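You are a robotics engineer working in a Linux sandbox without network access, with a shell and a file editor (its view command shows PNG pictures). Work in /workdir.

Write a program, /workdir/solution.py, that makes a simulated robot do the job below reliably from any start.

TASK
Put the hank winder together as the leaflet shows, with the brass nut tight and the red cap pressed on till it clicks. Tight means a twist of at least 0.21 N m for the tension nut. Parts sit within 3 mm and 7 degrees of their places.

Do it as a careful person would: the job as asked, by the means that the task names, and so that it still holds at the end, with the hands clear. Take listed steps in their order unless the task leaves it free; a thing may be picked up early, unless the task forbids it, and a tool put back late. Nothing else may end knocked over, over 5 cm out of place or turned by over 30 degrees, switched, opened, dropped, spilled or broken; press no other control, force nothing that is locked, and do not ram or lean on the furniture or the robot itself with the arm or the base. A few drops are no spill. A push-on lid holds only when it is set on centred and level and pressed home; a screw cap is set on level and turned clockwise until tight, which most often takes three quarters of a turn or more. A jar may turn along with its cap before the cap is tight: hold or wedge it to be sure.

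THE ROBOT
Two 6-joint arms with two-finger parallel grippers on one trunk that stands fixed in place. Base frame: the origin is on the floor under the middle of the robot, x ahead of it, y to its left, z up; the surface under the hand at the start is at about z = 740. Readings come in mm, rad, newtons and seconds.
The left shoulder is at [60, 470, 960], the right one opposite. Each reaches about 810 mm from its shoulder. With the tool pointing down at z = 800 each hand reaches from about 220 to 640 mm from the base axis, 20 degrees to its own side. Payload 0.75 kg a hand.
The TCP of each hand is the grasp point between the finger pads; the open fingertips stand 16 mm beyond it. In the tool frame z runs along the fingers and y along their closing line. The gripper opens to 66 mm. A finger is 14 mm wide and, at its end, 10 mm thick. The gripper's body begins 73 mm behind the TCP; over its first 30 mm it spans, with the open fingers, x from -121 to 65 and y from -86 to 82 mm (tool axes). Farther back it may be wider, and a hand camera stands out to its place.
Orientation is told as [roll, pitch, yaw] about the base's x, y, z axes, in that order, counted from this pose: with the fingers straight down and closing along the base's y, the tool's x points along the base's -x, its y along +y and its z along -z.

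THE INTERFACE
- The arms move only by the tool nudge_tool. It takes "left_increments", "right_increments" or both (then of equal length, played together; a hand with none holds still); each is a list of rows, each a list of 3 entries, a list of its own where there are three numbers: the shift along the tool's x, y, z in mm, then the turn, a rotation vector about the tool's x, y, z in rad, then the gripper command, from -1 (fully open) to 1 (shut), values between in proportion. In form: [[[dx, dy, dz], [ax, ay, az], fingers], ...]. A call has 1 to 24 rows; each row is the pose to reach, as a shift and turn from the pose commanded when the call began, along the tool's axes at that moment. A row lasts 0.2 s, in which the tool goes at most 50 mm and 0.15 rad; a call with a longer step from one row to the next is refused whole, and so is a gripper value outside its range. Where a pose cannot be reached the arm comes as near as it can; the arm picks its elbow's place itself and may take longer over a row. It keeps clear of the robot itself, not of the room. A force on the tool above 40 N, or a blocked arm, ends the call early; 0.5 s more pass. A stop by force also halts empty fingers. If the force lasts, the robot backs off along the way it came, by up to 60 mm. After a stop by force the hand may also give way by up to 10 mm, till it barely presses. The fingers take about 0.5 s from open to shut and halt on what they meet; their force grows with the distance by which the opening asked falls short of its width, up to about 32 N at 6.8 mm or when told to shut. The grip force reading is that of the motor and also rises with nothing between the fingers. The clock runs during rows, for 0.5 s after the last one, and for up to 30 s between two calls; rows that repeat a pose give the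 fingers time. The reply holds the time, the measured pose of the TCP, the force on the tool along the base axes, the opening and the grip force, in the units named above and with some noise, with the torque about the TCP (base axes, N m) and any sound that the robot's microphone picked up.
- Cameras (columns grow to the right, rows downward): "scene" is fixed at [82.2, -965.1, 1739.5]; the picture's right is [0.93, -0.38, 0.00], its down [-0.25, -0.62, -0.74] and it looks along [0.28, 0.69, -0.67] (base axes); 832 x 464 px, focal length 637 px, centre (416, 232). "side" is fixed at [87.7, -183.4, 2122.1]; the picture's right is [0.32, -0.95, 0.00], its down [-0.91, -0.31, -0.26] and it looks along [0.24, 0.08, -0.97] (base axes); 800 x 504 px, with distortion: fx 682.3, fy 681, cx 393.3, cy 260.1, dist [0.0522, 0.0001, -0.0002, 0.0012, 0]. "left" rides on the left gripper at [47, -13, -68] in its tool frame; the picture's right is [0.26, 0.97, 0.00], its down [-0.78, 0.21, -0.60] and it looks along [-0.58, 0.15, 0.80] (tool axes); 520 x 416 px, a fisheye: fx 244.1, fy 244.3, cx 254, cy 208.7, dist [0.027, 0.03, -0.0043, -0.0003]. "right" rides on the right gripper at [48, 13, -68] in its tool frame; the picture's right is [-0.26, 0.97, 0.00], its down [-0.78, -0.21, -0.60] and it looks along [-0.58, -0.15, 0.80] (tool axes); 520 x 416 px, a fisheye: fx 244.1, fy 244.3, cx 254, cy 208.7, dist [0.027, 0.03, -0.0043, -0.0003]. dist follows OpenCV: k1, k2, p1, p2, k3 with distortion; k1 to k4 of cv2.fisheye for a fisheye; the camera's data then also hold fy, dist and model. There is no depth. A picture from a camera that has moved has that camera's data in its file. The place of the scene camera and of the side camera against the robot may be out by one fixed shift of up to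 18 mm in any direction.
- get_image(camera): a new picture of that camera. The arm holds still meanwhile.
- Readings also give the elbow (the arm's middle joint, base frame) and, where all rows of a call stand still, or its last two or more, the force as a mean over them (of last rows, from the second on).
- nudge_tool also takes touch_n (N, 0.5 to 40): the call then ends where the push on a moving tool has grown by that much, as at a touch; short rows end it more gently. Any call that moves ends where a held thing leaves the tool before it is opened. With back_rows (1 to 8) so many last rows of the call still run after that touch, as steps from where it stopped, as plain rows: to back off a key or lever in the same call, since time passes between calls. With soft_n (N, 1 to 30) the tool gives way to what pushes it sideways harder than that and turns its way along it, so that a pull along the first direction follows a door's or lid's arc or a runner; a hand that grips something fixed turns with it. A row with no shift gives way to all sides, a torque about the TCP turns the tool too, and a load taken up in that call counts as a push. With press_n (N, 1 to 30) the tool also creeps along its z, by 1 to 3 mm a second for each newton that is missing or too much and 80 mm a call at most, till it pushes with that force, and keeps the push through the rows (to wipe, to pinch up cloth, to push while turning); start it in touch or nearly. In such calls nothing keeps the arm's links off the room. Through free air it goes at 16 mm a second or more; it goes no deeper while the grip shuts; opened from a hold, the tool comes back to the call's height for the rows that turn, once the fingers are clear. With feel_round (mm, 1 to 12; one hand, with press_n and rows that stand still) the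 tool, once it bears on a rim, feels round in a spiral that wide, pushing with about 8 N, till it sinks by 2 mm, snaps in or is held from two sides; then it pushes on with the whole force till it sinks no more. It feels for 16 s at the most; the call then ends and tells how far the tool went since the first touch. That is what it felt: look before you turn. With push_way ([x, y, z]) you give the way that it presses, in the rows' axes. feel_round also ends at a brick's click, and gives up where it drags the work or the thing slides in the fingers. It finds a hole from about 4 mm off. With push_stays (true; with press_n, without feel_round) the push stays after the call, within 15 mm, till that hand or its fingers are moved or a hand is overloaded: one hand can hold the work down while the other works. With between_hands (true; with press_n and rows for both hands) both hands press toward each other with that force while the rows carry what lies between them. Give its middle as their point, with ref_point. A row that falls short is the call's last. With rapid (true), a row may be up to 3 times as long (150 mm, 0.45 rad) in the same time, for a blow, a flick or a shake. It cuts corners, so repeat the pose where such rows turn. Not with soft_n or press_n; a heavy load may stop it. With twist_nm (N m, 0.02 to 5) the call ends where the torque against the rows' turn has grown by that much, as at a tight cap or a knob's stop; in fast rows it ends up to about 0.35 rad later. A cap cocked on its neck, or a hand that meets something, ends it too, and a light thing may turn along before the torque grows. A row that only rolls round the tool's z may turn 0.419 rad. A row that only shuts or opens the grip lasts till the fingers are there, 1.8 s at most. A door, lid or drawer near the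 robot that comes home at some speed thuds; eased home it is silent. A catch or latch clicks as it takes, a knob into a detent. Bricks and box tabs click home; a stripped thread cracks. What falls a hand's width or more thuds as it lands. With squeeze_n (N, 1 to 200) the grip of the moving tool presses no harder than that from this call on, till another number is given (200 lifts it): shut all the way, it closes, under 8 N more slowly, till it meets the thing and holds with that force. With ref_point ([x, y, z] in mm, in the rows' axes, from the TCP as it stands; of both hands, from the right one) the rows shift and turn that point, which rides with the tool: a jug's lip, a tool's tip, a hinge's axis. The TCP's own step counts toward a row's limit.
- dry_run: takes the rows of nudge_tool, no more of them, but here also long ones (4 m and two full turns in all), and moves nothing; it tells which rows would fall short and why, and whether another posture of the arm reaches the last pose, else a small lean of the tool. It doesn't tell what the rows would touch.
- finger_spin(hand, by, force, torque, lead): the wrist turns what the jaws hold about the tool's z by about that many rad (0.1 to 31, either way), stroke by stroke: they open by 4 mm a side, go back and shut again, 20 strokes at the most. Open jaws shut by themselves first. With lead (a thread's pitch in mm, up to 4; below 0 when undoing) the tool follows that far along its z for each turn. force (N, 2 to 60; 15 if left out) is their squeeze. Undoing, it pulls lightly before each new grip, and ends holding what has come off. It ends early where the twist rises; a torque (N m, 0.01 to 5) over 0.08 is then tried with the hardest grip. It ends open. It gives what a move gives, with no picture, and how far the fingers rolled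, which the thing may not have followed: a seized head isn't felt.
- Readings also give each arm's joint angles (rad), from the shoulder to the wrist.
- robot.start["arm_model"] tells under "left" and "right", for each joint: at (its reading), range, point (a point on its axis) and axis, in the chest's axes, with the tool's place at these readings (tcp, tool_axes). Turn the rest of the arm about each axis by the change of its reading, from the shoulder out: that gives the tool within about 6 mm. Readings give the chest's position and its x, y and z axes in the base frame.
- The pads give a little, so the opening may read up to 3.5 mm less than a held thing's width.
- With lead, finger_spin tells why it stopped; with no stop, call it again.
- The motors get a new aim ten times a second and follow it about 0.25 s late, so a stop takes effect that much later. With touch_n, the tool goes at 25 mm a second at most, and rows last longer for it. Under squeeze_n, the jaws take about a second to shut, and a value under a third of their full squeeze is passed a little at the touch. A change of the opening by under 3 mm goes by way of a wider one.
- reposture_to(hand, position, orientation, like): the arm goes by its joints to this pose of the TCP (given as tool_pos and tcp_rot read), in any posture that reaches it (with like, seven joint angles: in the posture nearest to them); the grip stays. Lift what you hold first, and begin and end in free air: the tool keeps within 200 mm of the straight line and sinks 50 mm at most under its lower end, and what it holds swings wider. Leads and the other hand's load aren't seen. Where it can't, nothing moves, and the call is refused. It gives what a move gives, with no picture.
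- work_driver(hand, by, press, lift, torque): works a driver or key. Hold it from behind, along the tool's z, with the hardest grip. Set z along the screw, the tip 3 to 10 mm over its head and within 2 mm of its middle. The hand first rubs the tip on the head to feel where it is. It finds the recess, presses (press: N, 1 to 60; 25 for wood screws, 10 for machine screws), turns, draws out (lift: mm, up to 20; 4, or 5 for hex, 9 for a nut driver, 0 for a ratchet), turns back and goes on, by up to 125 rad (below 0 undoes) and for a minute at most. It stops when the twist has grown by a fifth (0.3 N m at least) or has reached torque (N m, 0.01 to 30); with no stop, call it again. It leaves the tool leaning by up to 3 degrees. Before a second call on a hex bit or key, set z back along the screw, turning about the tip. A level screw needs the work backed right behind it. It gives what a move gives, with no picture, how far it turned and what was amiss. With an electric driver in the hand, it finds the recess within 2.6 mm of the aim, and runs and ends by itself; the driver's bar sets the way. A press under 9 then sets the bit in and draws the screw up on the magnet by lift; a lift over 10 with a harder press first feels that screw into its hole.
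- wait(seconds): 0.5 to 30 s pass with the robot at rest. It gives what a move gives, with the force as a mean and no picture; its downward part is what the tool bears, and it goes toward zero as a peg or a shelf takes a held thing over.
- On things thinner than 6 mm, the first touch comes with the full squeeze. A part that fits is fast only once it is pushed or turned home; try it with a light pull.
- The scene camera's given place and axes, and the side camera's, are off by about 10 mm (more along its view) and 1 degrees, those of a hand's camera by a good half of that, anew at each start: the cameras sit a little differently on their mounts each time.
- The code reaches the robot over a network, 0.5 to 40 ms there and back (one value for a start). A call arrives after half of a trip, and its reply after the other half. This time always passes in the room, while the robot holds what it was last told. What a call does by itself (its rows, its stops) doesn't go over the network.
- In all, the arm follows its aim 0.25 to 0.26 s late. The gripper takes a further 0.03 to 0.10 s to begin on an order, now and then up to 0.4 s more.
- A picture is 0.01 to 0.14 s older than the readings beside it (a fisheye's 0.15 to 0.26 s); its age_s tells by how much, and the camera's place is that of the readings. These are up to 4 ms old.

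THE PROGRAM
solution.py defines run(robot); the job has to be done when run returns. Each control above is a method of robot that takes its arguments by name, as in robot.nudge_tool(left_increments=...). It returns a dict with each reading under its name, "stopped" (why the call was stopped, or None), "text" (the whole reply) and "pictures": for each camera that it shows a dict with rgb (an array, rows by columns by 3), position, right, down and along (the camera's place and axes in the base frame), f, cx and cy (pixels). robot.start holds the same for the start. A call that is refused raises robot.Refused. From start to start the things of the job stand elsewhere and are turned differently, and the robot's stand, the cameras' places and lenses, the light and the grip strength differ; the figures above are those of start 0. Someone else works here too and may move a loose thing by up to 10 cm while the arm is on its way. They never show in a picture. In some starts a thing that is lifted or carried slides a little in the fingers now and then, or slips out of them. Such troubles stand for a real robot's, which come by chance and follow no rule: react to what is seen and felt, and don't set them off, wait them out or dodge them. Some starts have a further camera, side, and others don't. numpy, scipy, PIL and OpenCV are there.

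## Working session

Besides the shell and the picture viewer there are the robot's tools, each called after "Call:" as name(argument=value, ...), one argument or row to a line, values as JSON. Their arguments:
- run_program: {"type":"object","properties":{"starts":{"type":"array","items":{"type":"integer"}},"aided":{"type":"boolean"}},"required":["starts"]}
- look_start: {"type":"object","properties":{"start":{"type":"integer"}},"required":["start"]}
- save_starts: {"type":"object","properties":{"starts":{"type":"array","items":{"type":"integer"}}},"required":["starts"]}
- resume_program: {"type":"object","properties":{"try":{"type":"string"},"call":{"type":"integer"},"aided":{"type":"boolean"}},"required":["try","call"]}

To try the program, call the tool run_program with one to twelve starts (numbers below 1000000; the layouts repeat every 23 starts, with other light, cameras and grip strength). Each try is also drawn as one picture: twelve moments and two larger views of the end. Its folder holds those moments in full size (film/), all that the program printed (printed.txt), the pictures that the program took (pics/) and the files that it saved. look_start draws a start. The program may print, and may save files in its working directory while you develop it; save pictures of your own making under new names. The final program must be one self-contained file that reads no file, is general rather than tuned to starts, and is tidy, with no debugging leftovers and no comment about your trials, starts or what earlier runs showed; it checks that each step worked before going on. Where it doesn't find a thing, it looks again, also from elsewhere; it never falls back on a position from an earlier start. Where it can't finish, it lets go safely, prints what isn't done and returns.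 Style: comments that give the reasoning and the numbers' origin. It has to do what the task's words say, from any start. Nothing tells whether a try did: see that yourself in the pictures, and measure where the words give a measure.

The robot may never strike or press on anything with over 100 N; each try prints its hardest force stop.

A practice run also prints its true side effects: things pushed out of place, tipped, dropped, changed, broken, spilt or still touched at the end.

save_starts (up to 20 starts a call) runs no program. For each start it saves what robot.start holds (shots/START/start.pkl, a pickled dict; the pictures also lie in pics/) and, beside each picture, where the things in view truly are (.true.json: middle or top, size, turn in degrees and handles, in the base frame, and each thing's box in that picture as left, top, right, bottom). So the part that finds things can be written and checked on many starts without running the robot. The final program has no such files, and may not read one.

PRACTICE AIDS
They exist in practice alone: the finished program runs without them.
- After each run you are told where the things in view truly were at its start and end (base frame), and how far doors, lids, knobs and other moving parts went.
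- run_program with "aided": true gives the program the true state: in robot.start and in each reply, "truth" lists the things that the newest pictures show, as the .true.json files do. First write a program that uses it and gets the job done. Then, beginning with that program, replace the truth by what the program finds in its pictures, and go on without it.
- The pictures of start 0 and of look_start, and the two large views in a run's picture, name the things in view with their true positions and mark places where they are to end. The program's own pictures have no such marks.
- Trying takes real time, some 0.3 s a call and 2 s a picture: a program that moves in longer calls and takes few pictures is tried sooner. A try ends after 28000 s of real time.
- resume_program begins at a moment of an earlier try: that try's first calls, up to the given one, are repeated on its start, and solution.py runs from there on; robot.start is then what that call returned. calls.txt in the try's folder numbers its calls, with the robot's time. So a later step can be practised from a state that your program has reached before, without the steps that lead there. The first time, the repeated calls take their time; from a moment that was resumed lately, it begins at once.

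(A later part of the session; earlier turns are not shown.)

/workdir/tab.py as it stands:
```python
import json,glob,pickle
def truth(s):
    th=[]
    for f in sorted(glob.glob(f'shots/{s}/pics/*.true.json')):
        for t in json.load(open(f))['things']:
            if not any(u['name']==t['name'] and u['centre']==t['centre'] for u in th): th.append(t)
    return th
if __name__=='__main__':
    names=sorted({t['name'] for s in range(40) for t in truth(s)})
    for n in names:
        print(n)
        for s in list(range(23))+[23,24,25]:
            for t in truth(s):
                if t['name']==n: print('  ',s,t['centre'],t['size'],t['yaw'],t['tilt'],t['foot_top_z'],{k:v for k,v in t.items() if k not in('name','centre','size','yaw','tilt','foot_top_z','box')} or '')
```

```bash
cd /workdir; python3 - <<'E'
from tab import truth
names=sorted({t['name'] for s in range(40) for t in truth(s)})
print(names)
for n in ['cork drag washer','feed spool','tension cone','tension nut','line guide','winding arm','spindle cap','hank peg','winder parts board']:
    print(n)
    for s in range(23):
        for t in truth(s):
            if t['name']==n: print('  ',s,[int(v) for v in t['centre']],[int(v) for v in t['size']] if s==0 else '',int(t['yaw']),t['tilt'],[int(v) for v in t['foot_top_z']])
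E
```

```text
['arm bush', 'blue beaded hook', 'blue rig braid', 'cork drag washer', 'feed spool', 'hank peg', 'line guide', 'spindle cap', 'tension cone', 'tension nut', 'winder base', 'winder leaflet', 'winder parts board', 'winding arm', 'yellow beaded hook', 'yellow lead weight', 'yellow rig braid']
cork drag washer
   0 [405, 86, 755] [42, 42, 12] 110 0 [749, 761]
   1 [362, -80, 753]  -160 23 [737, 770]
   2 [344, -1, 754]  -108 27 [737, 772]
   3 [310, -3, 746]  -175 0 [740, 752]
   4 [375, -25, 755]  -90 0 [749, 761]
   5 [307, 87, 746]  119 0 [740, 752]
   6 [547, -62, 755]  -98 0 [749, 761]
   7 [362, -99, 746]  -136 0 [740, 752]
   8 [614, -80, 754]  45 25 [736, 771]
   9 [314, 118, 751]  62 15 [738, 764]
   10 [368, 143, 755]  -90 0 [749, 761]
   11 [492, -115, 755]  152 0 [749, 761]
   12 [423, -17, 755]  -105 0 [749, 761]
   13 [471, 259, 755]  -159 0 [749, 761]
   14 [470, 165, 755]  -33 0 [749, 761]
   15 [502, -153, 746]  -49 0 [740, 752]
   16 [391, -135, 754]  39 26 [736, 772]
   17 [517, -48, 746]  -131 0 [740, 752]
   18 [395, 67, 755]  -71 0 [749, 761]
   19 [520, -17, 752]  -112 18 [738, 766]
   20 [306, 146, 746]  -57 0 [740, 752]
   21 [399, -28, 755]  -90 0 [749, 761]
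   22 [320, -76, 752]  1 18 [740, 764]
feed spool
   0 [649, -45, 760] [56, 56, 40] -63 0 [740, 780]
   1 [623, 67, 766]  -97 15 [739, 794]
   2 [572, 161, 769]  95 0 [749, 789]
   3 [470, 101, 769]  119 0 [749, 789]
   4 [569, 174, 769]  165 0 [749, 789]
   5 [530, -12, 769]  110 0 [749, 789]
   6 [686, 106, 765]  -2 10 [740, 789]
   7 [459, 263, 769]  -100 0 [749, 789]
   8 [657, 98, 760]  -153 0 [740, 780]
   9 [422, 364, 769]  101 0 [749, 789]
   10 [554, 113, 768]  104 18 [738, 797]
   11 [446, 137, 769]  -131 0 [749, 789]
   12 [615, 253, 769]  -25 0 [749, 789]
   13 [583, 245, 769]  40 0 [749, 789]
   14 [338, 352, 769]  -98 0 [749, 789]
   15 [566, 204, 760]  40 0 [740, 780]
   16 [629, 194, 769]  134 0 [749, 789]
   17 [530, 329, 766]  -116 14 [738, 795]
   18 [337, 204, 769]  116 0 [749, 789]
   19 [640, 296, 760]  12 0 [740, 780]
   20 [410, 281, 766]  170 13 [739, 793]
   21 [359, 280, 766]  -62 14 [738, 794]
   22 [601, 228, 766]  -165 15 [738, 794]
tension cone
   0 [308, -43, 748] [36, 36, 16] 107 0 [740, 756]
   1 [639, 195, 748]  -98 0 [740, 756]
   2 [611, -104, 748]  69 0 [740, 756]
   3 [614, 55, 757]  -54 0 [749, 765]
   4 [490, 29, 757]  -160 0 [749, 765]
   5 [411, 199, 748]  39 0 [740, 756]
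   6 [361, 275, 748]  -154 0 [740, 756]
   7 [619, 126, 754]  -134 24 [737, 771]
   8 [341, 18, 757]  -18 0 [749, 765]
   9 [694, 241, 748]  111 0 [740, 756]
   10 [504, 20, 757]  -20 0 [749, 765]
   11 [349, 93, 757]  103 0 [749, 765]
   12 [559, -121, 748]  15 0 [740, 756]
   13 [367, 89, 757]  -107 0 [749, 765]
   14 [607, 146, 757]  -96 0 [749, 765]
   15 [345, 198, 757]  98 0 [749, 765]
   16 [349, 205, 748]  -85 0 [740, 756]
   17 [474, 59, 757]  95 0 [749, 765]
   18 [378, -49, 757]  25 0 [749, 765]
   19 [373, 89, 757]  -53 0 [749, 765]
   20 [544, 21, 757]  -136 0 [749, 765]
   21 [433, 271, 755]  172 27 [738, 771]
   22 [390, 191, 757]  -20 0 [749, 765]
tension nut
   0 [511, 20, 758] [32, 32, 19] 85 0 [749, 768]
   1 [345, 183, 758]  -153 0 [749, 768]
   2 [418, 55, 758]  -78 0 [749, 768]
   3 [522, 179, 758]  119 0 [749, 768]
   4 [317, 285, 749]  -24 0 [740, 759]
   5 [480, -97, 758]  -139 0 [749, 768]
   6 [459, 55, 758]  154 0 [749, 768]
   7 [510, 78, 758]  -60 0 [749, 768]
   8 [320, -75, 753]  8 40 [734, 772]
   9 [305, 203, 755]  97 90 [736, 775]
   10 [361, 7, 758]  141 0 [749, 768]
   11 [319, -176, 751]  -175 13 [738, 765]
   12 [415, 80, 758]  103 0 [749, 768]
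   13 [349, -40, 758]  91 0 [749, 768]
   14 [322, 3, 749]  -32 0 [740, 759]
   15 [619, -113, 749]  48 0 [740, 759]
   16 [651, -133, 758]  -173 0 [749, 768]
   17 [313, 306, 758]  -162 0 [749, 768]
   18 [492, 250, 758]  99 0 [749, 768]
   19 [608, 78, 749]  84 0 [740, 759]
   20 [311, 246, 749]  40 0 [740, 759]
   21 [321, 169, 753]  -91 43 [736, 771]
   22 [433, -33, 758]  33 0 [749, 768]
line guide
   0 [560, -130, 782] [12, 18, 66] -90 0 [749, 815]
   1 [560, -30, 782]  -90 0 [749, 815]
   2 [576, -24, 782]  -92 0 [749, 815]
   3 [566, 23, 782]  -90 0 [749, 815]
   4 [560, -30, 782]  -90 0 [749, 815]
   5 [560, -130, 782]  -90 0 [749, 815]
   6 [610, -30, 782]  -90 0 [749, 815]
   7 [560, -30, 782]  -90 0 [749, 815]
   8 [560, -130, 782]  -90 0 [749, 815]
   9 [560, 70, 782]  -90 0 [749, 815]
   10 [492, -92, 782]  -91 0 [749, 815]
   11 [560, -130, 782]  -90 0 [749, 815]
   12 [585, -28, 782]  -87 0 [749, 815]
   13 [560, -30, 782]  -90 0 [749, 815]
   14 [560, 70, 782]  -90 0 [749, 815]
   15 [483, -76, 782]  -90 0 [749, 815]
   16 [616, -91, 782]  -91 0 [749, 815]
   17 [510, 20, 782]  -90 0 [749, 815]
   18 [560, -30, 782]  -90 0 [749, 815]
   19 [495, 37, 782]  -88 0 [749, 815]
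   20 [560, -30, 782]  -90 0 [749, 815]
   21 [560, -30, 782]  -90 0 [749, 815]
   22 [560, -80, 782]  -90 0 [749, 815]
winding arm
   0 [580, 98, 760] [160, 28, 16] 11 15 [749, 772]
   1 [460, 135, 765]  -90 0 [757, 773]
   2 [480, 144, 765]  -92 0 [757, 773]
   3 [453, 243, 764]  -105 6 [748, 780]
   4 [621, -74, 756]  176 6 [740, 772]
   5 [460, 35, 765]  -90 0 [757, 773]
   6 [523, 125, 757]  -169 0 [749, 765]
   7 [572, 20, 757]  -180 0 [749, 765]
   8 [431, 80, 762]  101 25 [749, 775]
   9 [431, 186, 762]  95 22 [749, 774]
   10 [555, -139, 754]  -83 14 [740, 768]
   11 [483, -6, 765]  -146 5 [749, 780]
   12 [303, -27, 748]  -91 0 [740, 756]
   13 [488, 88, 762]  72 26 [749, 776]
   14 [551, 313, 764]  -20 5 [749, 778]
   15 [432, 113, 761]  71 3 [749, 773]
   16 [575, -3, 757]  -86 0 [749, 765]
   17 [426, 275, 761]  -98 6 [745, 777]
   18 [374, 288, 748]  1 0 [740, 756]
   19 [387, 236, 765]  90 0 [757, 773]
   20 [624, 255, 756]  -170 5 [740, 771]
   21 [637, 51, 748]  -96 0 [740, 756]
   22 [460, 85, 765]  -90 0 [757, 773]
spindle cap
   0 [299, 77, 749] [22, 22, 19] -137 0 [740, 759]
   1 [532, 42, 758]  -47 0 [749, 768]
   2 [497, -48, 758]  -54 0 [749, 768]
   3 [345, 67, 758]  73 0 [749, 768]
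   4 [519, 85, 758]  87 0 [749, 768]
   5 [405, -196, 751]  -179 90 [740, 762]
   6 [390, -90, 751]  -3 90 [735, 766]
   7 [303, 59, 749]  -149 0 [740, 759]
   8 [308, -32, 751]  92 90 [737, 764]
   9 [586, 386, 751]  176 90 [737, 764]
   10 [565, 238, 749]  -117 0 [740, 759]
   11 [640, -153, 749]  53 0 [740, 759]
   12 [311, 227, 749]  -61 0 [740, 759]
   13 [367, 29, 758]  112 0 [749, 768]
   14 [291, 143, 749]  -103 180 [740, 759]
   15 [510, 50, 758]  169 0 [749, 768]
   16 [487, 201, 758]  -59 0 [749, 768]
   17 [379, 66, 758]  -93 0 [749, 768]
   18 [602, 144, 758]  68 0 [749, 768]
   19 [336, -68, 749]  -178 0 [740, 759]
   20 [608, 47, 758]  30 0 [749, 768]
   21 [307, -158, 749]  32 0 [740, 759]
   22 [618, -161, 749]  31 0 [740, 759]
hank peg
   0 [310, 182, 773] [21, 21, 67] -110 0 [740, 807]
   0 [574, -226, 773] [21, 21, 67] 65 0 [740, 807]
   1 [535, 277, 773]  41 0 [740, 807]
   1 [577, -112, 773]  -102 0 [740, 807]
   2 [531, 49, 782]  -140 0 [749, 816]
   2 [390, 286, 773]  73 0 [740, 807]
   3 [300, 121, 773]  -96 0 [740, 807]
   3 [609, -52, 773]  92 0 [740, 807]
   4 [637, 115, 773]  -70 0 [740, 807]
   4 [546, -126, 773]  -165 0 [740, 807]
   5 [352, -72, 782]  6 0 [749, 816]
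   5 [620, 86, 773]  80 0 [740, 807]
   6 [579, 198, 782]  67 0 [749, 816]
   6 [471, 202, 782]  86 0 [749, 816]
   7 [566, 261, 782]  149 0 [749, 816]
   7 [298, -57, 773]  148 0 [740, 807]
   8 [336, 142, 782]  -171 0 [749, 816]
   8 [473, -35, 782]  -96 0 [749, 816]
   9 [506, 380, 773]  -113 0 [740, 807]
   9 [592, 112, 782]  6 0 [749, 816]
   10 [453, 42, 782]  -35 0 [749, 816]
   10 [306, -32, 782]  -142 0 [749, 816]
   11 [552, -220, 773]  143 0 [740, 807]
   11 [616, 169, 773]  162 0 [740, 807]
   12 [387, 241, 782]  -166 0 [749, 816]
   12 [497, -11, 782]  -79 0 [749, 816]
   13 [650, 172, 773]  176 0 [740, 807]
   13 [645, 121, 773]  -131 0 [740, 807]
   14 [373, 234, 782]  -60 0 [749, 816]
   14 [625, 214, 773]  25 0 [740, 807]
   15 [338, 111, 782]  -92 0 [749, 816]
   15 [285, -111, 782]  -166 0 [749, 816]
   16 [402, 247, 773]  58 0 [740, 807]
   16 [342, 5, 773]  -34 0 [740, 807]
   17 [363, 266, 782]  5 0 [749, 816]
   17 [274, 159, 773]  55 0 [740, 807]
   18 [497, 67, 782]  -2 0 [749, 816]
   18 [617, 206, 773]  -16 0 [740, 807]
   19 [276, 337, 773]  -162 0 [740, 807]
   19 [594, 202, 773]  -15 0 [740, 807]
   20 [462, 80, 782]  81 0 [749, 816]
   20 [639, 185, 773]  -71 0 [740, 807]
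   21 [381, -73, 782]  -175 0 [749, 816]
   21 [379, -117, 773]  92 0 [740, 807]
   22 [644, 108, 749]  -80 87 [734, 763]
   22 [638, -29, 773]  -46 0 [740, 807]
winder parts board
   0 [470, -5, 752] [340, 280, 25] -90 0 [740, 765]
   1 [470, 95, 752]  -90 0 [740, 765]
   2 [489, 103, 752]  -92 0 [740, 765]
   3 [476, 148, 752]  -90 0 [740, 765]
   4 [470, 95, 752]  -90 0 [740, 765]
   5 [470, -5, 752]  -90 0 [740, 765]
   6 [520, 95, 752]  -90 0 [740, 765]
   7 [470, 95, 752]  -90 0 [740, 765]
   8 [470, -5, 752]  -90 0 [740, 765]
   9 [470, 195, 752]  -90 0 [740, 765]
   10 [405, 35, 752]  -91 0 [740, 765]
   11 [470, -5, 752]  -90 0 [740, 765]
   12 [490, 93, 752]  -87 0 [740, 765]
   13 [470, 95, 752]  -90 0 [740, 765]
   14 [470, 195, 752]  -90 0 [740, 765]
   15 [392, 48, 752]  -90 0 [740, 765]
   16 [529, 36, 752]  -91 0 [740, 765]
   17 [420, 145, 752]  -90 0 [740, 765]
   18 [470, 95, 752]  -90 0 [740, 765]
   19 [400, 159, 752]  -88 0 [740, 765]
   20 [470, 95, 752]  -90 0 [740, 765]
   21 [470, 95, 752]  -90 0 [740, 765]
   22 [470, 45, 752]  -90 0 [740, 765]
```

```bash
cd /workdir; python3 - <<'E'
from tab import truth
import pickle,os
for n in ['winder base','winder leaflet']:
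    print(n)
    for s in range(40):
        for t in truth(s):
            if t['name']==n: print('  ',s,{k:v for k,v in t.items() if k not in('name','box')})
for s in range(40):
    d=pickle.load(open(f'shots/{s}/start.pkl','rb'))
    print(s,list(d['pictures']),d['left_tool_pos'],d['right_tool_pos'],d['chest position'],d['pictures']['scene']['position'],d['pictures']['scene']['f'],d['pictures']['right']['f'],d['pictures']['right']['dist'], d['arm_model']['right']['point'][0])
E
```

```text
winder base
   2 {'centre': [460.0, -265.0, 787.0], 'size': [310.0, 100.0, 94.0], 'yaw': -90.0, 'tilt': 0, 'foot_top_z': [740.0, 834.0]}
   3 {'centre': [460.0, -215.0, 787.0], 'size': [310.0, 100.0, 94.0], 'yaw': -90.0, 'tilt': 0, 'foot_top_z': [740.0, 834.0]}
   4 {'centre': [460.0, -265.0, 787.0], 'size': [310.0, 100.0, 94.0], 'yaw': -90.0, 'tilt': 0, 'foot_top_z': [740.0, 834.0]}
   5 {'centre': [460.0, -365.0, 787.0], 'size': [310.0, 100.0, 94.0], 'yaw': -90.0, 'tilt': 0, 'foot_top_z': [740.0, 834.0]}
   6 {'centre': [510.0, -265.0, 787.0], 'size': [310.0, 100.0, 94.0], 'yaw': -90.0, 'tilt': 0, 'foot_top_z': [740.0, 834.0]}
   7 {'centre': [460.0, -265.0, 787.0], 'size': [310.0, 100.0, 94.0], 'yaw': -90.0, 'tilt': 0, 'foot_top_z': [740.0, 834.0]}
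   8 {'centre': [460.0, -365.0, 787.0], 'size': [310.0, 100.0, 94.0], 'yaw': -90.0, 'tilt': 0, 'foot_top_z': [740.0, 834.0]}
   9 {'centre': [460.0, -165.0, 787.0], 'size': [310.0, 100.0, 94.0], 'yaw': -90.0, 'tilt': 0, 'foot_top_z': [740.0, 834.0]}
   10 {'centre': [410.0, -315.0, 787.0], 'size': [310.0, 100.0, 94.0], 'yaw': -90.0, 'tilt': 0, 'foot_top_z': [740.0, 834.0]}
   11 {'centre': [460.0, -365.0, 787.0], 'size': [310.0, 100.0, 94.0], 'yaw': -90.0, 'tilt': 0, 'foot_top_z': [740.0, 834.0]}
   12 {'centre': [460.0, -265.0, 787.0], 'size': [310.0, 100.0, 94.0], 'yaw': -90.0, 'tilt': 0, 'foot_top_z': [740.0, 834.0]}
   13 {'centre': [460.0, -265.0, 787.0], 'size': [310.0, 100.0, 94.0], 'yaw': -90.0, 'tilt': 0, 'foot_top_z': [740.0, 834.0]}
   14 {'centre': [460.0, -165.0, 787.0], 'size': [310.0, 100.0, 94.0], 'yaw': -90.0, 'tilt': 0, 'foot_top_z': [740.0, 834.0]}
   15 {'centre': [410.0, -315.0, 787.0], 'size': [310.0, 100.0, 94.0], 'yaw': -90.0, 'tilt': 0, 'foot_top_z': [740.0, 834.0]}
   16 {'centre': [510.0, -315.0, 787.0], 'size': [310.0, 100.0, 94.0], 'yaw': -90.0, 'tilt': 0, 'foot_top_z': [740.0, 834.0]}
   17 {'centre': [410.0, -215.0, 787.0], 'size': [310.0, 100.0, 94.0], 'yaw': -90.0, 'tilt': 0, 'foot_top_z': [740.0, 834.0]}
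   18 {'centre': [460.0, -265.0, 787.0], 'size': [310.0, 100.0, 94.0], 'yaw': -90.0, 'tilt': 0, 'foot_top_z': [740.0, 834.0]}
   19 {'centre': [410.0, -215.0, 787.0], 'size': [310.0, 100.0, 94.0], 'yaw': -90.0, 'tilt': 0, 'foot_top_z': [740.0, 834.0]}
   20 {'centre': [460.0, -265.0, 787.0], 'size': [310.0, 100.0, 94.0], 'yaw': -90.0, 'tilt': 0, 'foot_top_z': [740.0, 834.0]}
   21 {'centre': [460.0, -265.0, 787.0], 'size': [310.0, 100.0, 94.0], 'yaw': -90.0, 'tilt': 0, 'foot_top_z': [740.0, 834.0]}
   22 {'centre': [460.0, -315.0, 787.0], 'size': [310.0, 100.0, 94.0], 'yaw': -90.0, 'tilt': 0, 'foot_top_z': [740.0, 834.0]}
   24 {'centre': [460.0, -265.0, 787.0], 'size': [310.0, 100.0, 94.0], 'yaw': -90.0, 'tilt': 0, 'foot_top_z': [740.0, 834.0]}
   25 {'centre': [460.0, -265.0, 787.0], 'size': [310.0, 100.0, 94.0], 'yaw': -90.0, 'tilt': 0, 'foot_top_z': [740.0, 834.0]}
   26 {'centre': [460.0, -215.0, 787.0], 'size': [310.0, 100.0, 94.0], 'yaw': -90.0, 'tilt': 0, 'foot_top_z': [740.0, 834.0]}
   27 {'centre': [460.0, -265.0, 787.0], 'size': [310.0, 100.0, 94.0], 'yaw': -90.0, 'tilt': 0, 'foot_top_z': [740.0, 834.0]}
   28 {'centre': [460.0, -365.0, 787.0], 'size': [310.0, 100.0, 94.0], 'yaw': -90.0, 'tilt': 0, 'foot_top_z': [740.0, 834.0]}
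   29 {'centre': [510.0, -265.0, 787.0], 'size': [310.0, 100.0, 94.0], 'yaw': -90.0, 'tilt': 0, 'foot_top_z': [740.0, 834.0]}
   30 {'centre': [460.0, -265.0, 787.0], 'size': [310.0, 100.0, 94.0], 'yaw': -90.0, 'tilt': 0, 'foot_top_z': [740.0, 834.0]}
   31 {'centre': [460.0, -365.0, 787.0], 'size': [310.0, 100.0, 94.0], 'yaw': -90.0, 'tilt': 0, 'foot_top_z': [740.0, 834.0]}
   32 {'centre': [460.0, -165.0, 787.0], 'size': [310.0, 100.0, 94.0], 'yaw': -90.0, 'tilt': 0, 'foot_top_z': [740.0, 834.0]}
   33 {'centre': [410.0, -315.0, 787.0], 'size': [310.0, 100.0, 94.0], 'yaw': -90.0, 'tilt': 0, 'foot_top_z': [740.0, 834.0]}
   34 {'centre': [460.0, -365.0, 787.0], 'size': [310.0, 100.0, 94.0], 'yaw': -90.0, 'tilt': 0, 'foot_top_z': [740.0, 834.0]}
   35 {'centre': [460.0, -265.0, 787.0], 'size': [310.0, 100.0, 94.0], 'yaw': -90.0, 'tilt': 0, 'foot_top_z': [740.0, 834.0]}
   36 {'centre': [460.0, -265.0, 787.0], 'size': [310.0, 100.0, 94.0], 'yaw': -90.0, 'tilt': 0, 'foot_top_z': [740.0, 834.0]}
   37 {'centre': [460.0, -165.0, 787.0], 'size': [310.0, 100.0, 94.0], 'yaw': -90.0, 'tilt': 0, 'foot_top_z': [740.0, 834.0]}
   38 {'centre': [410.0, -315.0, 787.0], 'size': [310.0, 100.0, 94.0], 'yaw': -90.0, 'tilt': 0, 'foot_top_z': [740.0, 834.0]}
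   39 {'centre': [510.0, -315.0, 787.0], 'size': [310.0, 100.0, 94.0], 'yaw': -90.0, 'tilt': 0, 'foot_top_z': [740.0, 834.0]}
winder leaflet
   17 {'centre': [742.0, -30.0, 873.0], 'size': [420.0, 193.0, 265.0], 'yaw': -93.0, 'tilt': 0, 'foot_top_z': [740.0, 1005.0]}
   20 {'centre': [759.0, -97.0, 873.0], 'size': [420.0, 193.0, 265.0], 'yaw': -89.0, 'tilt': 0, 'foot_top_z': [740.0, 1005.0]}
   31 {'centre': [800.0, -213.0, 873.0], 'size': [420.0, 193.0, 265.0], 'yaw': -99.0, 'tilt': 0, 'foot_top_z': [740.0, 1005.0]}
   33 {'centre': [730.0, -43.0, 873.0], 'size': [420.0, 193.0, 265.0], 'yaw': -81.0, 'tilt': 0, 'foot_top_z': [740.0, 1005.0]}
0 ['scene', 'right', 'left', 'side'] [371.1, 193.8, 1006.1] [268.2, -110.9, 1082.1] [0.0, 0.1, 960.0] [  82.2 -965.1 1739.5] 637.4 244.1 [ 0.027   0.03   -0.0043 -0.0003] [60.0, -470.0, -48.1]
1 ['scene', 'right', 'left', 'side'] [396.5, 271.1, 1020.2] [372.1, -659.1, 1067.9] [-0.2, 0.1, 960.1] [ 714.7  599.6 1484.8] 470.6 244.1 [ 0.027   0.03   -0.0043 -0.0003] [60.0, -470.0, -48.1]
2 ['scene', 'right', 'left', 'side'] [340.1, 97.2, 991.5] [330.4, -127.0, 1047.7] [0.1, -0.0, 960.2] [ 420.5  515.8 1531. ] 474.6 244.1 [ 0.027   0.03   -0.0043 -0.0003] [60.0, -470.0, -48.0]
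3 ['scene', 'right', 'left', 'side'] [316.4, 159.7, 1055.7] [283.6, -59.9, 1052.0] [-0.1, 0.1, 960.1] [ 317.2 -537.5 1626.7] 637.4 244.1 [ 0.027   0.03   -0.0043 -0.0003] [60.0, -470.0, -48.1]
4 ['scene', 'right', 'left', 'side'] [329.3, 129.4, 983.2] [327.0, -136.2, 1043.5] [0.0, -0.1, 960.1] [ 130.  -672.6 1327.5] 637.4 244.1 [ 0.027   0.03   -0.0043 -0.0003] [60.0, -470.0, -48.0]
5 ['scene', 'right', 'left', 'side'] [345.5, 78.2, 1013.4] [361.1, -210.9, 1024.9] [-0.1, -0.1, 960.0] [ 194.6 -863.1 1387. ] 637.4 244.1 [ 0.027   0.03   -0.0043 -0.0003] [60.0, -470.0, -48.1]
6 ['scene', 'right', 'left', 'side'] [363.5, 207.3, 1011.7] [328.9, -132.4, 1041.4] [-0.0, -0.1, 960.0] [ 336.5 1045.6 1565.9] 637.4 244.1 [ 0.027   0.03   -0.0043 -0.0003] [60.0, -470.0, -48.1]
7 ['scene', 'right', 'left', 'side'] [370.4, 195.2, 1031.4] [321.8, -148.3, 1045.4] [0.0, 0.0, 960.0] [ 301.1 -680.  1569.4] 606.1 244.1 [ 0.027   0.03   -0.0043 -0.0003] [60.0, -470.0, -48.1]
8 ['scene', 'right', 'left', 'side'] [342.6, 88.6, 1009.4] [311.6, -169.0, 1052.2] [0.1, -0.0, 960.1] [  55.3 -726.6 1359.9] 637.4 244.1 [ 0.027   0.03   -0.0043 -0.0003] [60.0, -470.0, -48.0]
9 ['scene', 'right', 'left', 'side'] [357.2, 292.9, 981.3] [347.3, -67.4, 976.7] [-0.1, 0.1, 960.0] [ 351.  -650.8 1439.4] 637.4 244.1 [ 0.027   0.03   -0.0043 -0.0003] [60.0, -470.0, -48.0]
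10 ['scene', 'right', 'left', 'side'] [327.3, 136.3, 1061.8] [275.0, -91.4, 1069.0] [0.0, 0.1, 960.1] [ 177.7 -657.6 1425.9] 637.4 244.1 [ 0.027   0.03   -0.0043 -0.0003] [60.0, -470.0, -48.1]
11 ['scene', 'right', 'left', 'side'] [351.3, 46.5, 990.2] [356.0, -219.5, 985.7] [0.0, 0.0, 960.1] [ 742.8 -497.7 1551.1] 500.6 244.1 [ 0.027   0.03   -0.0043 -0.0003] [60.0, -470.0, -48.0]
12 ['scene', 'right', 'left', 'side'] [328.0, 133.5, 1007.0] [329.4, -130.0, 991.3] [0.1, 0.1, 960.0] [ 599.1  636.5 1463.9] 508.2 244.1 [ 0.027   0.03   -0.0043 -0.0003] [60.0, -470.0, -48.1]
13 ['scene', 'right', 'left', 'side'] [346.1, 236.3, 1069.2] [338.0, -103.4, 1004.2] [-0.0, -0.1, 959.9] [ 461.4 -747.5 1423.6] 595.0 244.1 [ 0.027   0.03   -0.0043 -0.0003] [60.0, -470.0, -48.0]
14 ['scene', 'right', 'left', 'side'] [337.7, 292.0, 1081.5] [284.5, -59.6, 1065.6] [0.1, 0.0, 960.2] [ 206.4 -852.9 1588. ] 637.4 244.1 [ 0.027   0.03   -0.0043 -0.0003] [60.0, -470.0, -48.1]
15 ['scene', 'right', 'left', 'side'] [347.5, 68.3, 1037.2] [361.3, -210.4, 976.8] [-0.1, -0.1, 960.1] [ 350.4  457.9 1575. ] 495.2 244.1 [ 0.027   0.03   -0.0043 -0.0003] [60.0, -470.0, -48.0]
16 ['scene', 'right', 'left', 'side'] [318.3, 154.9, 1046.5] [324.2, -143.7, 1059.3] [-0.1, 0.1, 960.1] [ 887.5 -261.5 1550.2] 455.5 244.1 [ 0.027   0.03   -0.0043 -0.0003] [60.0, -470.0, -48.1]
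17 ['scene', 'right', 'left', 'side'] [375.1, 291.7, 983.0] [352.7, -30.5, 976.4] [0.0, 0.1, 960.0] [ 789.5  417.1 1520.7] 489.5 244.1 [ 0.027   0.03   -0.0043 -0.0003] [60.0, -470.0, -48.0]
18 ['scene', 'right', 'left', 'side'] [324.7, 141.8, 1040.2] [276.6, -86.9, 1054.2] [0.1, 0.1, 960.2] [ 182.9 -629.9 1472.1] 637.4 244.1 [ 0.027   0.03   -0.0043 -0.0003] [60.0, -470.0, -48.0]
19 ['scene', 'right', 'left', 'side'] [361.3, 211.3, 1022.9] [345.3, -76.9, 983.8] [-0.1, -0.2, 960.0] [ 220.6 -916.8 1613.4] 637.4 244.1 [ 0.027   0.03   -0.0043 -0.0003] [60.0, -470.0, -48.1]
20 ['scene', 'right', 'left', 'side'] [352.8, 225.3, 1039.6] [344.2, -81.3, 1006.4] [0.0, 0.1, 960.1] [ 836.5  272.2 1573.4] 431.0 244.1 [ 0.027   0.03   -0.0043 -0.0003] [60.0, -470.0, -48.0]
21 ['scene', 'right', 'left', 'side'] [379.2, 176.5, 978.8] [332.7, -121.5, 1046.5] [-0.0, 0.1, 960.1] [ 159.4 -653.7 1356.9] 637.4 244.1 [ 0.027   0.03   -0.0043 -0.0003] [60.0, -470.0, -48.0]
22 ['scene', 'right', 'left', 'side'] [323.0, 146.2, 1014.4] [327.4, -134.9, 1033.8] [0.1, 0.2, 959.9] [ 220.1 -795.7 1450.5] 637.4 244.1 [ 0.027   0.03   -0.0043 -0.0003] [60.0, -470.0, -48.1]
23 ['scene', 'right', 'left', 'side'] [323.0, 145.8, 1004.9] [262.1, -125.1, 1078.4] [0.0, 0.0, 960.0] [ 284.1 -762.3 1492.3] 637.4 244.1 [ 0.027   0.03   -0.0043 -0.0003] [60.0, -470.0, -48.1]
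24 ['scene', 'right', 'left', 'side'] [439.8, 260.9, 988.7] [351.1, -43.4, 985.1] [0.0, -0.0, 960.0] [ 364.   973.2 1667.8] 637.4 244.1 [ 0.027   0.03   -0.0043 -0.0003] [60.0, -470.0, -48.1]
25 ['scene', 'right', 'left', 'side'] [336.3, 110.8, 1004.9] [330.8, -126.5, 1036.5] [0.1, -0.0, 960.0] [ 332.6  479.6 1552.7] 466.8 244.1 [ 0.027   0.03   -0.0043 -0.0003] [60.0, -470.0, -48.1]
26 ['scene', 'right', 'left', 'side'] [434.3, 286.8, 1025.9] [344.1, -82.5, 977.5] [0.1, -0.1, 960.1] [-157.9  453.2 1483.4] 637.4 244.1 [ 0.027   0.03   -0.0043 -0.0003] [60.0, -470.0, -48.1]
27 ['scene', 'right', 'left', 'side'] [333.8, 120.0, 1053.4] [326.6, -136.7, 1046.3] [-0.1, 0.0, 960.0] [ 255.3 -683.9 1376.8] 637.4 244.1 [ 0.027   0.03   -0.0043 -0.0003] [60.0, -470.0, -48.0]
28 ['scene', 'right', 'left', 'side'] [283.0, 63.9, 1046.1] [370.7, -193.0, 1007.2] [-0.0, 0.0, 960.0] [ 173.7  627.2 1416.5] 610.2 244.1 [ 0.027   0.03   -0.0043 -0.0003] [60.0, -470.0, -48.0]
29 ['scene', 'right', 'left', 'side'] [377.4, 181.0, 997.1] [327.3, -136.1, 1011.6] [0.1, -0.1, 960.2] [ 408.1  720.4 1430.2] 539.2 244.1 [ 0.027   0.03   -0.0043 -0.0003] [60.0, -470.0, -48.1]
30 ['scene', 'right', 'left', 'side'] [328.1, 134.6, 1051.0] [336.3, -110.3, 1028.8] [0.2, -0.1, 960.0] [ 740.2 -688.3 1480.8] 468.9 244.1 [ 0.027   0.03   -0.0043 -0.0003] [60.0, -470.0, -48.0]
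31 ['scene', 'right', 'left', 'side'] [344.5, 79.6, 1035.3] [396.2, -247.6, 1015.3] [-0.0, 0.0, 960.2] [ 753.6 -433.9 1616.4] 424.7 244.1 [ 0.027   0.03   -0.0043 -0.0003] [60.0, -470.0, -48.0]
32 ['scene', 'right', 'left', 'side'] [391.2, 361.9, 1006.9] [351.2, -41.3, 981.1] [-0.1, -0.1, 960.1] [   6.9 -557.5 1918.9] 637.4 244.1 [ 0.027   0.03   -0.0043 -0.0003] [60.0, -470.0, -48.0]
33 ['scene', 'right', 'left', 'side'] [338.0, 105.8, 992.7] [393.5, -140.0, 954.2] [0.2, -0.1, 960.1] [ 594.   573.6 1406.5] 467.0 244.1 [ 0.027   0.03   -0.0043 -0.0003] [60.0, -470.0, -48.1]
34 ['scene', 'right', 'left', 'side'] [347.4, 67.9, 1003.0] [397.0, -242.1, 1024.1] [0.0, 0.1, 959.9] [ 760.   241.2 1601.1] 476.8 244.1 [ 0.027   0.03   -0.0043 -0.0003] [60.0, -470.0, -48.1]
35 ['scene', 'right', 'left', 'side'] [275.0, 92.7, 1076.2] [336.8, -109.6, 1037.8] [-0.1, 0.0, 960.0] [ 141.   501.4 1553.4] 524.0 244.1 [ 0.027   0.03   -0.0043 -0.0003] [60.0, -470.0, -48.0]
36 ['scene', 'right', 'left', 'side'] [351.5, 227.4, 1036.0] [342.8, -86.9, 983.0] [0.0, 0.0, 959.9] [ 347.8 -743.7 1429.6] 637.4 244.1 [ 0.027   0.03   -0.0043 -0.0003] [60.0, -470.0, -48.1]
37 ['scene', 'right', 'left', 'side'] [365.7, 336.4, 1015.7] [353.2, -32.9, 1032.4] [-0.1, -0.1, 960.1] [  27.4 1052.9 1523.6] 637.4 244.1 [ 0.027   0.03   -0.0043 -0.0003] [60.0, -470.0, -48.1]
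38 ['scene', 'right', 'left', 'side'] [337.9, 106.0, 1018.9] [365.3, -204.0, 1042.4] [0.1, 0.1, 960.1] [ 346.4  657.8 1356.6] 637.4 244.1 [ 0.027   0.03   -0.0043 -0.0003] [60.0, -470.0, -48.1]
39 ['scene', 'right', 'left', 'side'] [314.5, 163.9, 1079.2] [317.7, -157.6, 1041.9] [-0.1, -0.0, 960.1] [ 775.6  470.8 1448.6] 511.1 244.1 [ 0.027   0.03   -0.0043 -0.0003] [60.0, -470.0, -48.1]
```

Call:
look_start(
  start=22,
)

```text
time: 0.0
left_tool_pos: [323.0, 146.2, 1014.4]
left_tcp_rot: [0.008, 0.007, 0.0]
left_ft_force: [-0.4, 0.5, -0.4]
left_torque: [0.02, 0.01, 0.02]
left_width: 65.8
left_gripper_force: 0.1
left_joint angles: [0.888, 0.209, 0.0, 1.45, 0.0, 1.492, 0.887]
left_elbow: [136.6, 378.9, 1240.6]
right_tool_pos: [327.4, -134.9, 1033.8]
right_tcp_rot: [-0.009, 0.009, 0.0]
right_ft_force: [-0.5, -0.2, 0.3]
right_torque: [-0.03, -0.02, 0.03]
right_width: 66.0
right_gripper_force: 0.1
right_joint angles: [0.897, 0.248, 0.0, 1.333, 0.002, 1.574, 0.895]
right_elbow: [144.2, -370.2, 1235.8]
chest position: [0.1, 0.2, 959.9]
chest axes: [[1.0, 0.0, 0.0], [0.0, 1.0, 0.0], [0.0, 0.0, 1.0]]
pictures: runs/003_start22/pics/000_scene.png, runs/003_start22/pics/000_right.png, runs/003_start22/pics/000_left.png, runs/003_start22/pics/000_side.png
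```

View /workdir/runs/003_start22/pics/000_scene.png

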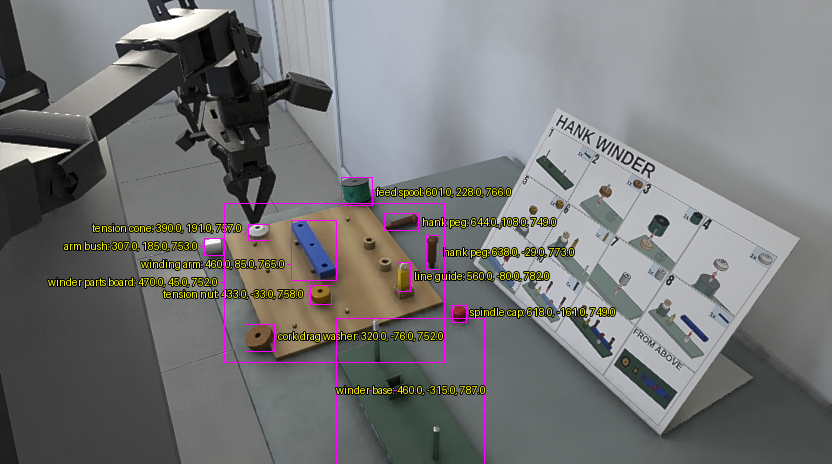

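View /workdir/runs/003_start22/pics/000_right.png

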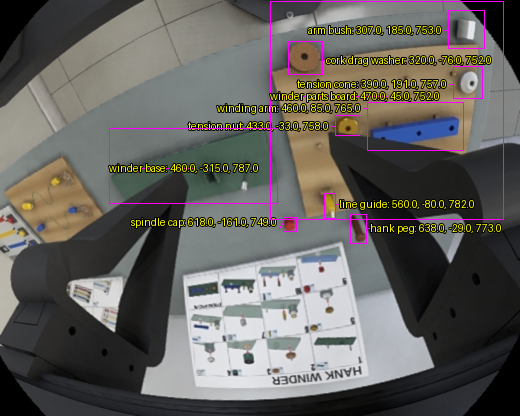

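```bash
cd /workdir; cat > kin.py <<'E'
import numpy as np, cv2
from scipy.spatial.transform import Rotation as Rot
R0=np.diag([-1.,1,-1])
def rv(v): return cv2.Rodrigues(np.asarray(v,float))[0]
def logR(R): return Rot.from_matrix(R).as_rotvec()
def rpy2R(r): return Rot.from_euler('xyz',r).as_matrix()@R0
def R2rpy(R): return Rot.from_matrix(R@R0.T).as_euler('xyz')
def Rz(a): return rv([0,0,a])
def Ry(a): return rv([0,a,0])
def Rx(a): return rv([a,0,0])
class Model:
    def __init__(s,m,chest):
        idx=[0,1,3,4,5,6]
        s.at=np.array(m['at'])[idx]; s.rng=np.array(m['range'])[idx]
        s.pt=np.array(m['point'])[idx]+chest; s.ax=np.array(m['axis'])[idx]
        s.ax/=np.linalg.norm(s.ax,axis=1)[:,None]
        s.tcp=np.array(m['tcp'])+chest; s.R=np.array(m['tool_axes']).T
    def fk(s,q,full=False):
        R=np.eye(3); t=np.zeros(3); P=[];A=[]
        for i in range(6):
            P.append(R@s.pt[i]+t);A.append(R@s.ax[i])
            Ri=rv(s.ax[i]*(q[i]-s.at[i]))
            t=t+R@(s.pt[i]-Ri@s.pt[i]); R=R@Ri
        if full: return R@s.tcp+t,R@s.R,np.array(P),np.array(A)
        return R@s.tcp+t,R@s.R
E
python3 - <<'E'
import pickle,numpy as np
from kin import *
np.set_printoptions(precision=3,suppress=True)
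for s in (0,5):
  d=pickle.load(open(f'shots/{s}/start.pkl','rb'))
  for h in ('left','right'):
    m=Model(d['arm_model'][h],np.array([0,0,960.]))
    p,R,P,A=m.fk(np.zeros(6),True)
    print(h,p,'\n',R,'\n',np.hstack([P,A]))
    print(rpy2R(d[h+'_tcp_rot'])-m.R)
    c=d['pictures'][h]; Rt=m.R
    print(Rt.T@(c['position']-m.tcp), Rt.T@c['right'],Rt.T@c['down'],Rt.T@c['along'])
E
```

```text
left [ 119.356  469.953 1759.674] 
 [[ 1.     0.001 -0.001]
 [-0.001  1.    -0.   ]
 [ 0.001  0.     1.   ]] 
 [[  60.     470.     912.       0.       0.      -1.   ]
 [  60.     470.     960.      -0.       1.       0.   ]
 [ 119.496  469.99  1259.962   -0.       1.      -0.   ]
 [ 119.414  469.968 1460.022   -0.       0.      -1.   ]
 [ 119.485  469.999 1559.96    -0.       1.       0.   ]
 [ 119.475  469.985 1664.668    0.       0.      -1.   ]]
[[ 0.    -0.001  0.001]
 [-0.001 -0.     0.   ]
 [-0.001  0.    -0.   ]]
[ 47.531 -13.234 -68.047] [ 0.255  0.967 -0.   ] [-0.776  0.205 -0.597] [-0.577  0.152  0.803]
right [ 119.481 -469.923 1759.785] 
 [[ 1.    -0.001 -0.001]
 [ 0.001  1.     0.   ]
 [ 0.001 -0.     1.   ]] 
 [[  60.    -470.     911.9      0.       0.       1.   ]
 [  60.    -470.     960.      -0.       1.       0.   ]
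 [ 119.525 -469.963 1260.005   -0.       1.       0.   ]
 [ 119.566 -470.007 1459.987   -0.       0.       1.   ]
 [ 119.549 -469.979 1560.07     0.       1.      -0.   ]
 [ 119.572 -469.928 1664.779   -0.       0.       1.   ]]
[[ 0.    -0.001  0.   ]
 [-0.001  0.     0.   ]
 [-0.     0.001 -0.   ]]
[ 47.755  12.431 -67.975] [-0.257  0.966 -0.   ] [-0.776 -0.207 -0.596] [-0.576 -0.153  0.803]
left [ 119.498  469.97  1759.817] 
 [[ 1.     0.001 -0.001]
 [-0.001  1.    -0.   ]
 [ 0.001  0.     1.   ]] 
 [[  60.     470.     912.       0.       0.      -1.   ]
 [  60.     470.     960.      -0.       1.       0.   ]
 [ 119.588  470.02  1259.998   -0.       1.      -0.   ]
 [ 119.638  470.065 1459.989   -0.      -0.      -1.   ]
 [ 119.564  470.018 1559.999   -0.       1.      -0.   ]
 [ 119.655  470.008 1664.81    -0.       0.      -1.   ]]
[[ 0.     0.     0.   ]
 [ 0.     0.    -0.001]
 [-0.    -0.001 -0.   ]]
[ 48.1   -12.752 -67.893] [0.257 0.966 0.002] [-0.775  0.207 -0.597] [-0.577  0.152  0.803]
right [ 119.398 -470.044 1759.681] 
 [[ 1.    -0.001 -0.001]
 [ 0.001  1.    -0.   ]
 [ 0.001  0.     1.   ]] 
 [[  60.    -470.     911.9      0.       0.       1.   ]
 [  60.    -470.     960.      -0.       1.       0.   ]
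 [ 119.558 -469.973 1259.998   -0.       1.       0.   ]
 [ 119.541 -470.    1459.933   -0.      -0.       1.   ]
 [ 119.527 -470.008 1559.971   -0.       1.       0.   ]
 [ 119.465 -470.014 1664.676   -0.      -0.       1.   ]]
[[ 0.    -0.001  0.   ]
 [-0.001 -0.    -0.001]
 [-0.    -0.001  0.   ]]
[ 47.743  12.697 -68.141] [-0.255  0.967  0.002] [-0.776 -0.203 -0.598] [-0.578 -0.153  0.802]
```

```bash
cd /workdir; cat > kin.py <<'E'
import numpy as np, cv2
from scipy.spatial.transform import Rotation as Rot
R0=np.diag([-1.,1,-1])
def rv(v): return cv2.Rodrigues(np.asarray(v,float))[0]
def logR(R): return Rot.from_matrix(R).as_rotvec()
def rpy2R(r): return Rot.from_euler('xyz',r).as_matrix()@R0
def R2rpy(R): return Rot.from_matrix(R@R0.T).as_euler('xyz')
def Rz(a): c,s=np.cos(a),np.sin(a); return np.array([[c,-s,0],[s,c,0],[0,0,1.]])
def Ry(a): c,s=np.cos(a),np.sin(a); return np.array([[c,0,s],[0,1.,0],[-s,0,c]])
def Rx(a): c,s=np.cos(a),np.sin(a); return np.array([[1.,0,0],[0,c,-s],[0,s,c]])
SH={'left':np.array([60,470,960.]),'right':np.array([60,-470,960.])}
UP=np.array([59.55,0,300.]); FORE=300.; HAND=199.8
LIM=np.array([[-3.054,3.054],[-1.815,1.2217],[.035,3.106],[-3.054,3.054],[-1.8326,2.199],[-3.054,3.054]])
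def canon(h,j):
    s=-1 if h=='left' else 1
    return np.array([s*j[0],j[1],j[3],s*j[4],j[5],s*j[6]])
def uncanon(h,q):
    s=-1 if h=='left' else 1
    return [s*q[0],q[1],0,q[2],s*q[3],q[4],s*q[5]]
def fk(h,q):
    R=Rz(q[0])@Ry(q[1]); p=SH[h]+R@UP
    R=R@Ry(q[2]); p=p+R[:,2]*FORE
    R=R@Rz(q[3])@Ry(q[4])@Rz(q[5])
    return p+R[:,2]*HAND,R
def ik(h,p,R):
    w=np.asarray(p)-R[:,2]*HAND-SH[h]
    q1=np.arctan2(w[1],w[0]); r=np.hypot(w[0],w[1]); d=np.hypot(r,w[2])
    L=np.hypot(UP[0],UP[2]); off=np.arctan2(UP[0],UP[2])
    c=(d*d-L*L-FORE**2)/(2*L*FORE)
    if abs(c)>1: return None
    e=np.arccos(c)
    q2=np.arctan2(r,w[2])-np.arctan2(FORE*np.sin(e),L+FORE*np.cos(e))-off
    q3=e+off
    M=(Rz(q1)@Ry(q2+q3)).T@R
    q5=np.arccos(np.clip(M[2,2],-1,1)); q4=np.arctan2(M[1,2],M[0,2]); q6=np.arctan2(M[2,1],-M[2,0])
    return np.array([q1,q2,q3,q4,q5,q6])
def tool_R(yaw=0.,tilt=0.,toward=0.):
    """tool pointing down, turned by yaw, then leaned so the fingers point by tilt toward azimuth"""
    return Rz(toward)@Ry(-tilt)@Rz(-toward)@Rz(yaw)@R0
E
cat > solution.py <<'E'
import sys,os,time,pickle
sys.path.insert(0,'/workdir')
import numpy as np
def run(robot):
    print(os.getcwd(), os.listdir('.'), os.cpu_count(), sys.version)
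    print([m for m in dir(robot) if not m.startswith('_')])
    try:
        import kin
        print('kin ok')
    except Exception as e: print('no kin',e)
    print(robot.start.keys())
    t=time.time()
    r=robot.nudge_tool(right_increments=[[[0,0,10.*i],[0,0,0],-1] for i in range(1,4)])
    print(time.time()-t, r['text'], r.keys(), list(r['pictures']))
    t=time.time()
    r=robot.get_image(camera='right')
    print(time.time()-t, r['text'], r.keys(), list(r['pictures']))
    t=time.time()
    r=robot.wait(seconds=0.5)
    print(time.time()-t, r['text'], r.keys(), list(r['pictures']))
    t=time.time()
    r=robot.dry_run(right_increments=[[[-600,0,0],[0,0,0],-1]])
    print(time.time()-t, r['text'], r.keys(), list(r['pictures']))
    print(r.get('truth'))
E
```

```text
(no output)
```

Call:
run_program(
  starts=[0],
  aided=true,
)

```text
start 0: the program ran to its end; ended at 3 s after 4 calls; force stops 0; side effects: none; picture: runs/004_start0/film.png
truly, at the start (base frame, mm): cork drag washer middle [405.0, 86.0, 755.0], turned 110.0 degrees; feed spool middle [649.0, -45.0, 760.0], turned -63.0 degrees; tension cone middle [308.0, -43.0, 748.0], turned 107.0 degrees; line guide middle [560.0, -130.0, 782.0], turned -90.0 degrees; arm bush middle [451.0, 192.0, 754.0], turned -41.0 degrees; winding arm middle [580.0, 98.0, 760.0], turned 11.0 degrees; hank peg middle [310.0, 182.0, 773.0], turned -110.0 degrees; hank peg middle [574.0, -226.0, 773.0], turned 65.0 degrees; tension nut middle [511.0, 20.0, 758.0], turned 85.0 degrees; spindle cap middle [299.0, 77.0, 749.0], turned -137.0 degrees; winder parts board middle [470.0, -5.0, 752.0], turned -90.0 degrees
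truly, at the end (base frame, mm): cork drag washer middle [405.0, 86.0, 755.0], turned 110.0 degrees; feed spool middle [649.0, -45.0, 760.0], turned -63.0 degrees; tension cone middle [308.0, -43.0, 748.0], turned 107.0 degrees; line guide middle [560.0, -130.0, 782.0], turned -90.0 degrees; arm bush middle [451.0, 192.0, 754.0], turned -41.0 degrees; winding arm middle [580.0, 98.0, 760.0], turned 11.0 degrees; hank peg middle [310.0, 182.0, 773.0], turned -110.0 degrees; hank peg middle [574.0, -226.0, 773.0], turned 65.0 degrees; tension nut middle [511.0, 20.0, 758.0], turned 85.0 degrees; spindle cap middle [299.0, 77.0, 749.0], turned -137.0 degrees; winder parts board middle [470.0, -5.0, 752.0], turned -90.0 degrees; winder base middle [460.0, -365.0, 787.0], turned -90.0 degrees
]
right_elbow: [120.8, -365.8, 1242.1]
chest position: [0.0, 0.1, 960.0]
chest axes: [[1.0, 0.0, 0.0], [0.0, 1.0, 0.0], [0.0, 0.0, 1.0]] dict_keys(['stopped', 'text', 'time', 'left_tool_pos', 'left_tcp_rot', 'left_ft_force', 'left_mean force', 'left_torque', 'left_width', 'left_gripper_force', 'left_joint angles', 'left_elbow', 'right_tool_pos', 'right_tcp_rot', 'right_ft_force', 'right_mean force', 'right_torque', 'right_width', 'right_gripper_force', 'right_joint angles', 'right_elbow', 'chest position', 'chest axes', 'truth', 'pictures']) []
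0.2725956439971924 right hand would fall short: row 1 (row 1: the arm is stretched; short by 421.0 mm and 0.0 rad; no clear posture reaches the last pose from here) dict_keys(['stopped', 'text', 'right hand would fall short', 'truth', 'pictures']) []
[{'name': 'cork drag washer', 'centre': [405.0, 86.0, 755.0], 'size': [42.0, 42.0, 12.0], 'yaw': 110.0, 'tilt': 0, 'foot_top_z': [749.0, 761.0]}, {'name': 'feed spool', 'centre': [649.0, -45.0, 760.0], 'size': [56.0, 56.0, 40.0], 'yaw': -63.0, 'tilt': 0, 'foot_top_z': [740.0, 780.0]}, {'name': 'tension cone', 'centre': [308.0, -43.0, 748.0], 'size': [36.0, 36.0, 16.0], 'yaw': 107.0, 'tilt': 0, 'foot_top_z': [740.0, 756.0]}, {'name': 'line guide', 'centre': [560.0, -130.0, 782.0], 'size': [12.0, 18.0, 66.0], 'yaw': -90.0, 'tilt': 0, 'foot_top_z': [749.0, 815.0]}, {'name': 'arm bush', 'centre': [451.0, 192.0, 754.0], 'size': [26.0, 26.0, 28.0], 'yaw': -41.0, 'tilt': 0, 'foot_top_z': [740.0, 768.0]}, {'name': 'winding arm', 'centre': [580.0, 98.0, 760.0], 'size': [160.0, 28.0, 16.0], 'yaw': 11.0, 'tilt': 15, 'foot_top_z': [749.0, 772.0]}, {'name': 'hank peg', 'centre': [310.0, 182.0, 773.0], 'size': [21.0, 21.0, 67.0], 'yaw': -110.0, 'tilt': 0, 'foot_top_z': [740.0, 807.0]}, {'name': 'hank peg', 'centre': [574.0, -226.0, 773.0], 'size': [21.0, 21.0, 67.0], 'yaw': 65.0, 'tilt': 0, 'foot_top_z': [740.0, 807.0]}, {'name': 'tension nut', 'centre': [511.0, 20.0, 758.0], 'size': [32.0, 32.0, 19.0], 'yaw': 85.0, 'tilt': 0, 'foot_top_z': [749.0, 768.0]}, {'name': 'spindle cap', 'centre': [299.0, 77.0, 749.0], 'size': [22.0, 22.0, 19.0], 'yaw': -137.0, 'tilt': 0, 'foot_top_z': [740.0, 759.0]}, {'name': 'winder parts board', 'centre': [470.0, -5.0, 752.0], 'size': [340.0, 280.0, 25.0], 'yaw': -90.0, 'tilt': 0, 'foot_top_z': [740.0, 765.0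]}, {'name': 'winder base', 'centre': [460.0, -365.0, 787.0], 'size': [310.0, 100.0, 94.0], 'yaw': -90.0, 'tilt': 0, 'foot_top_z': [740.0, 834.0]}]
```

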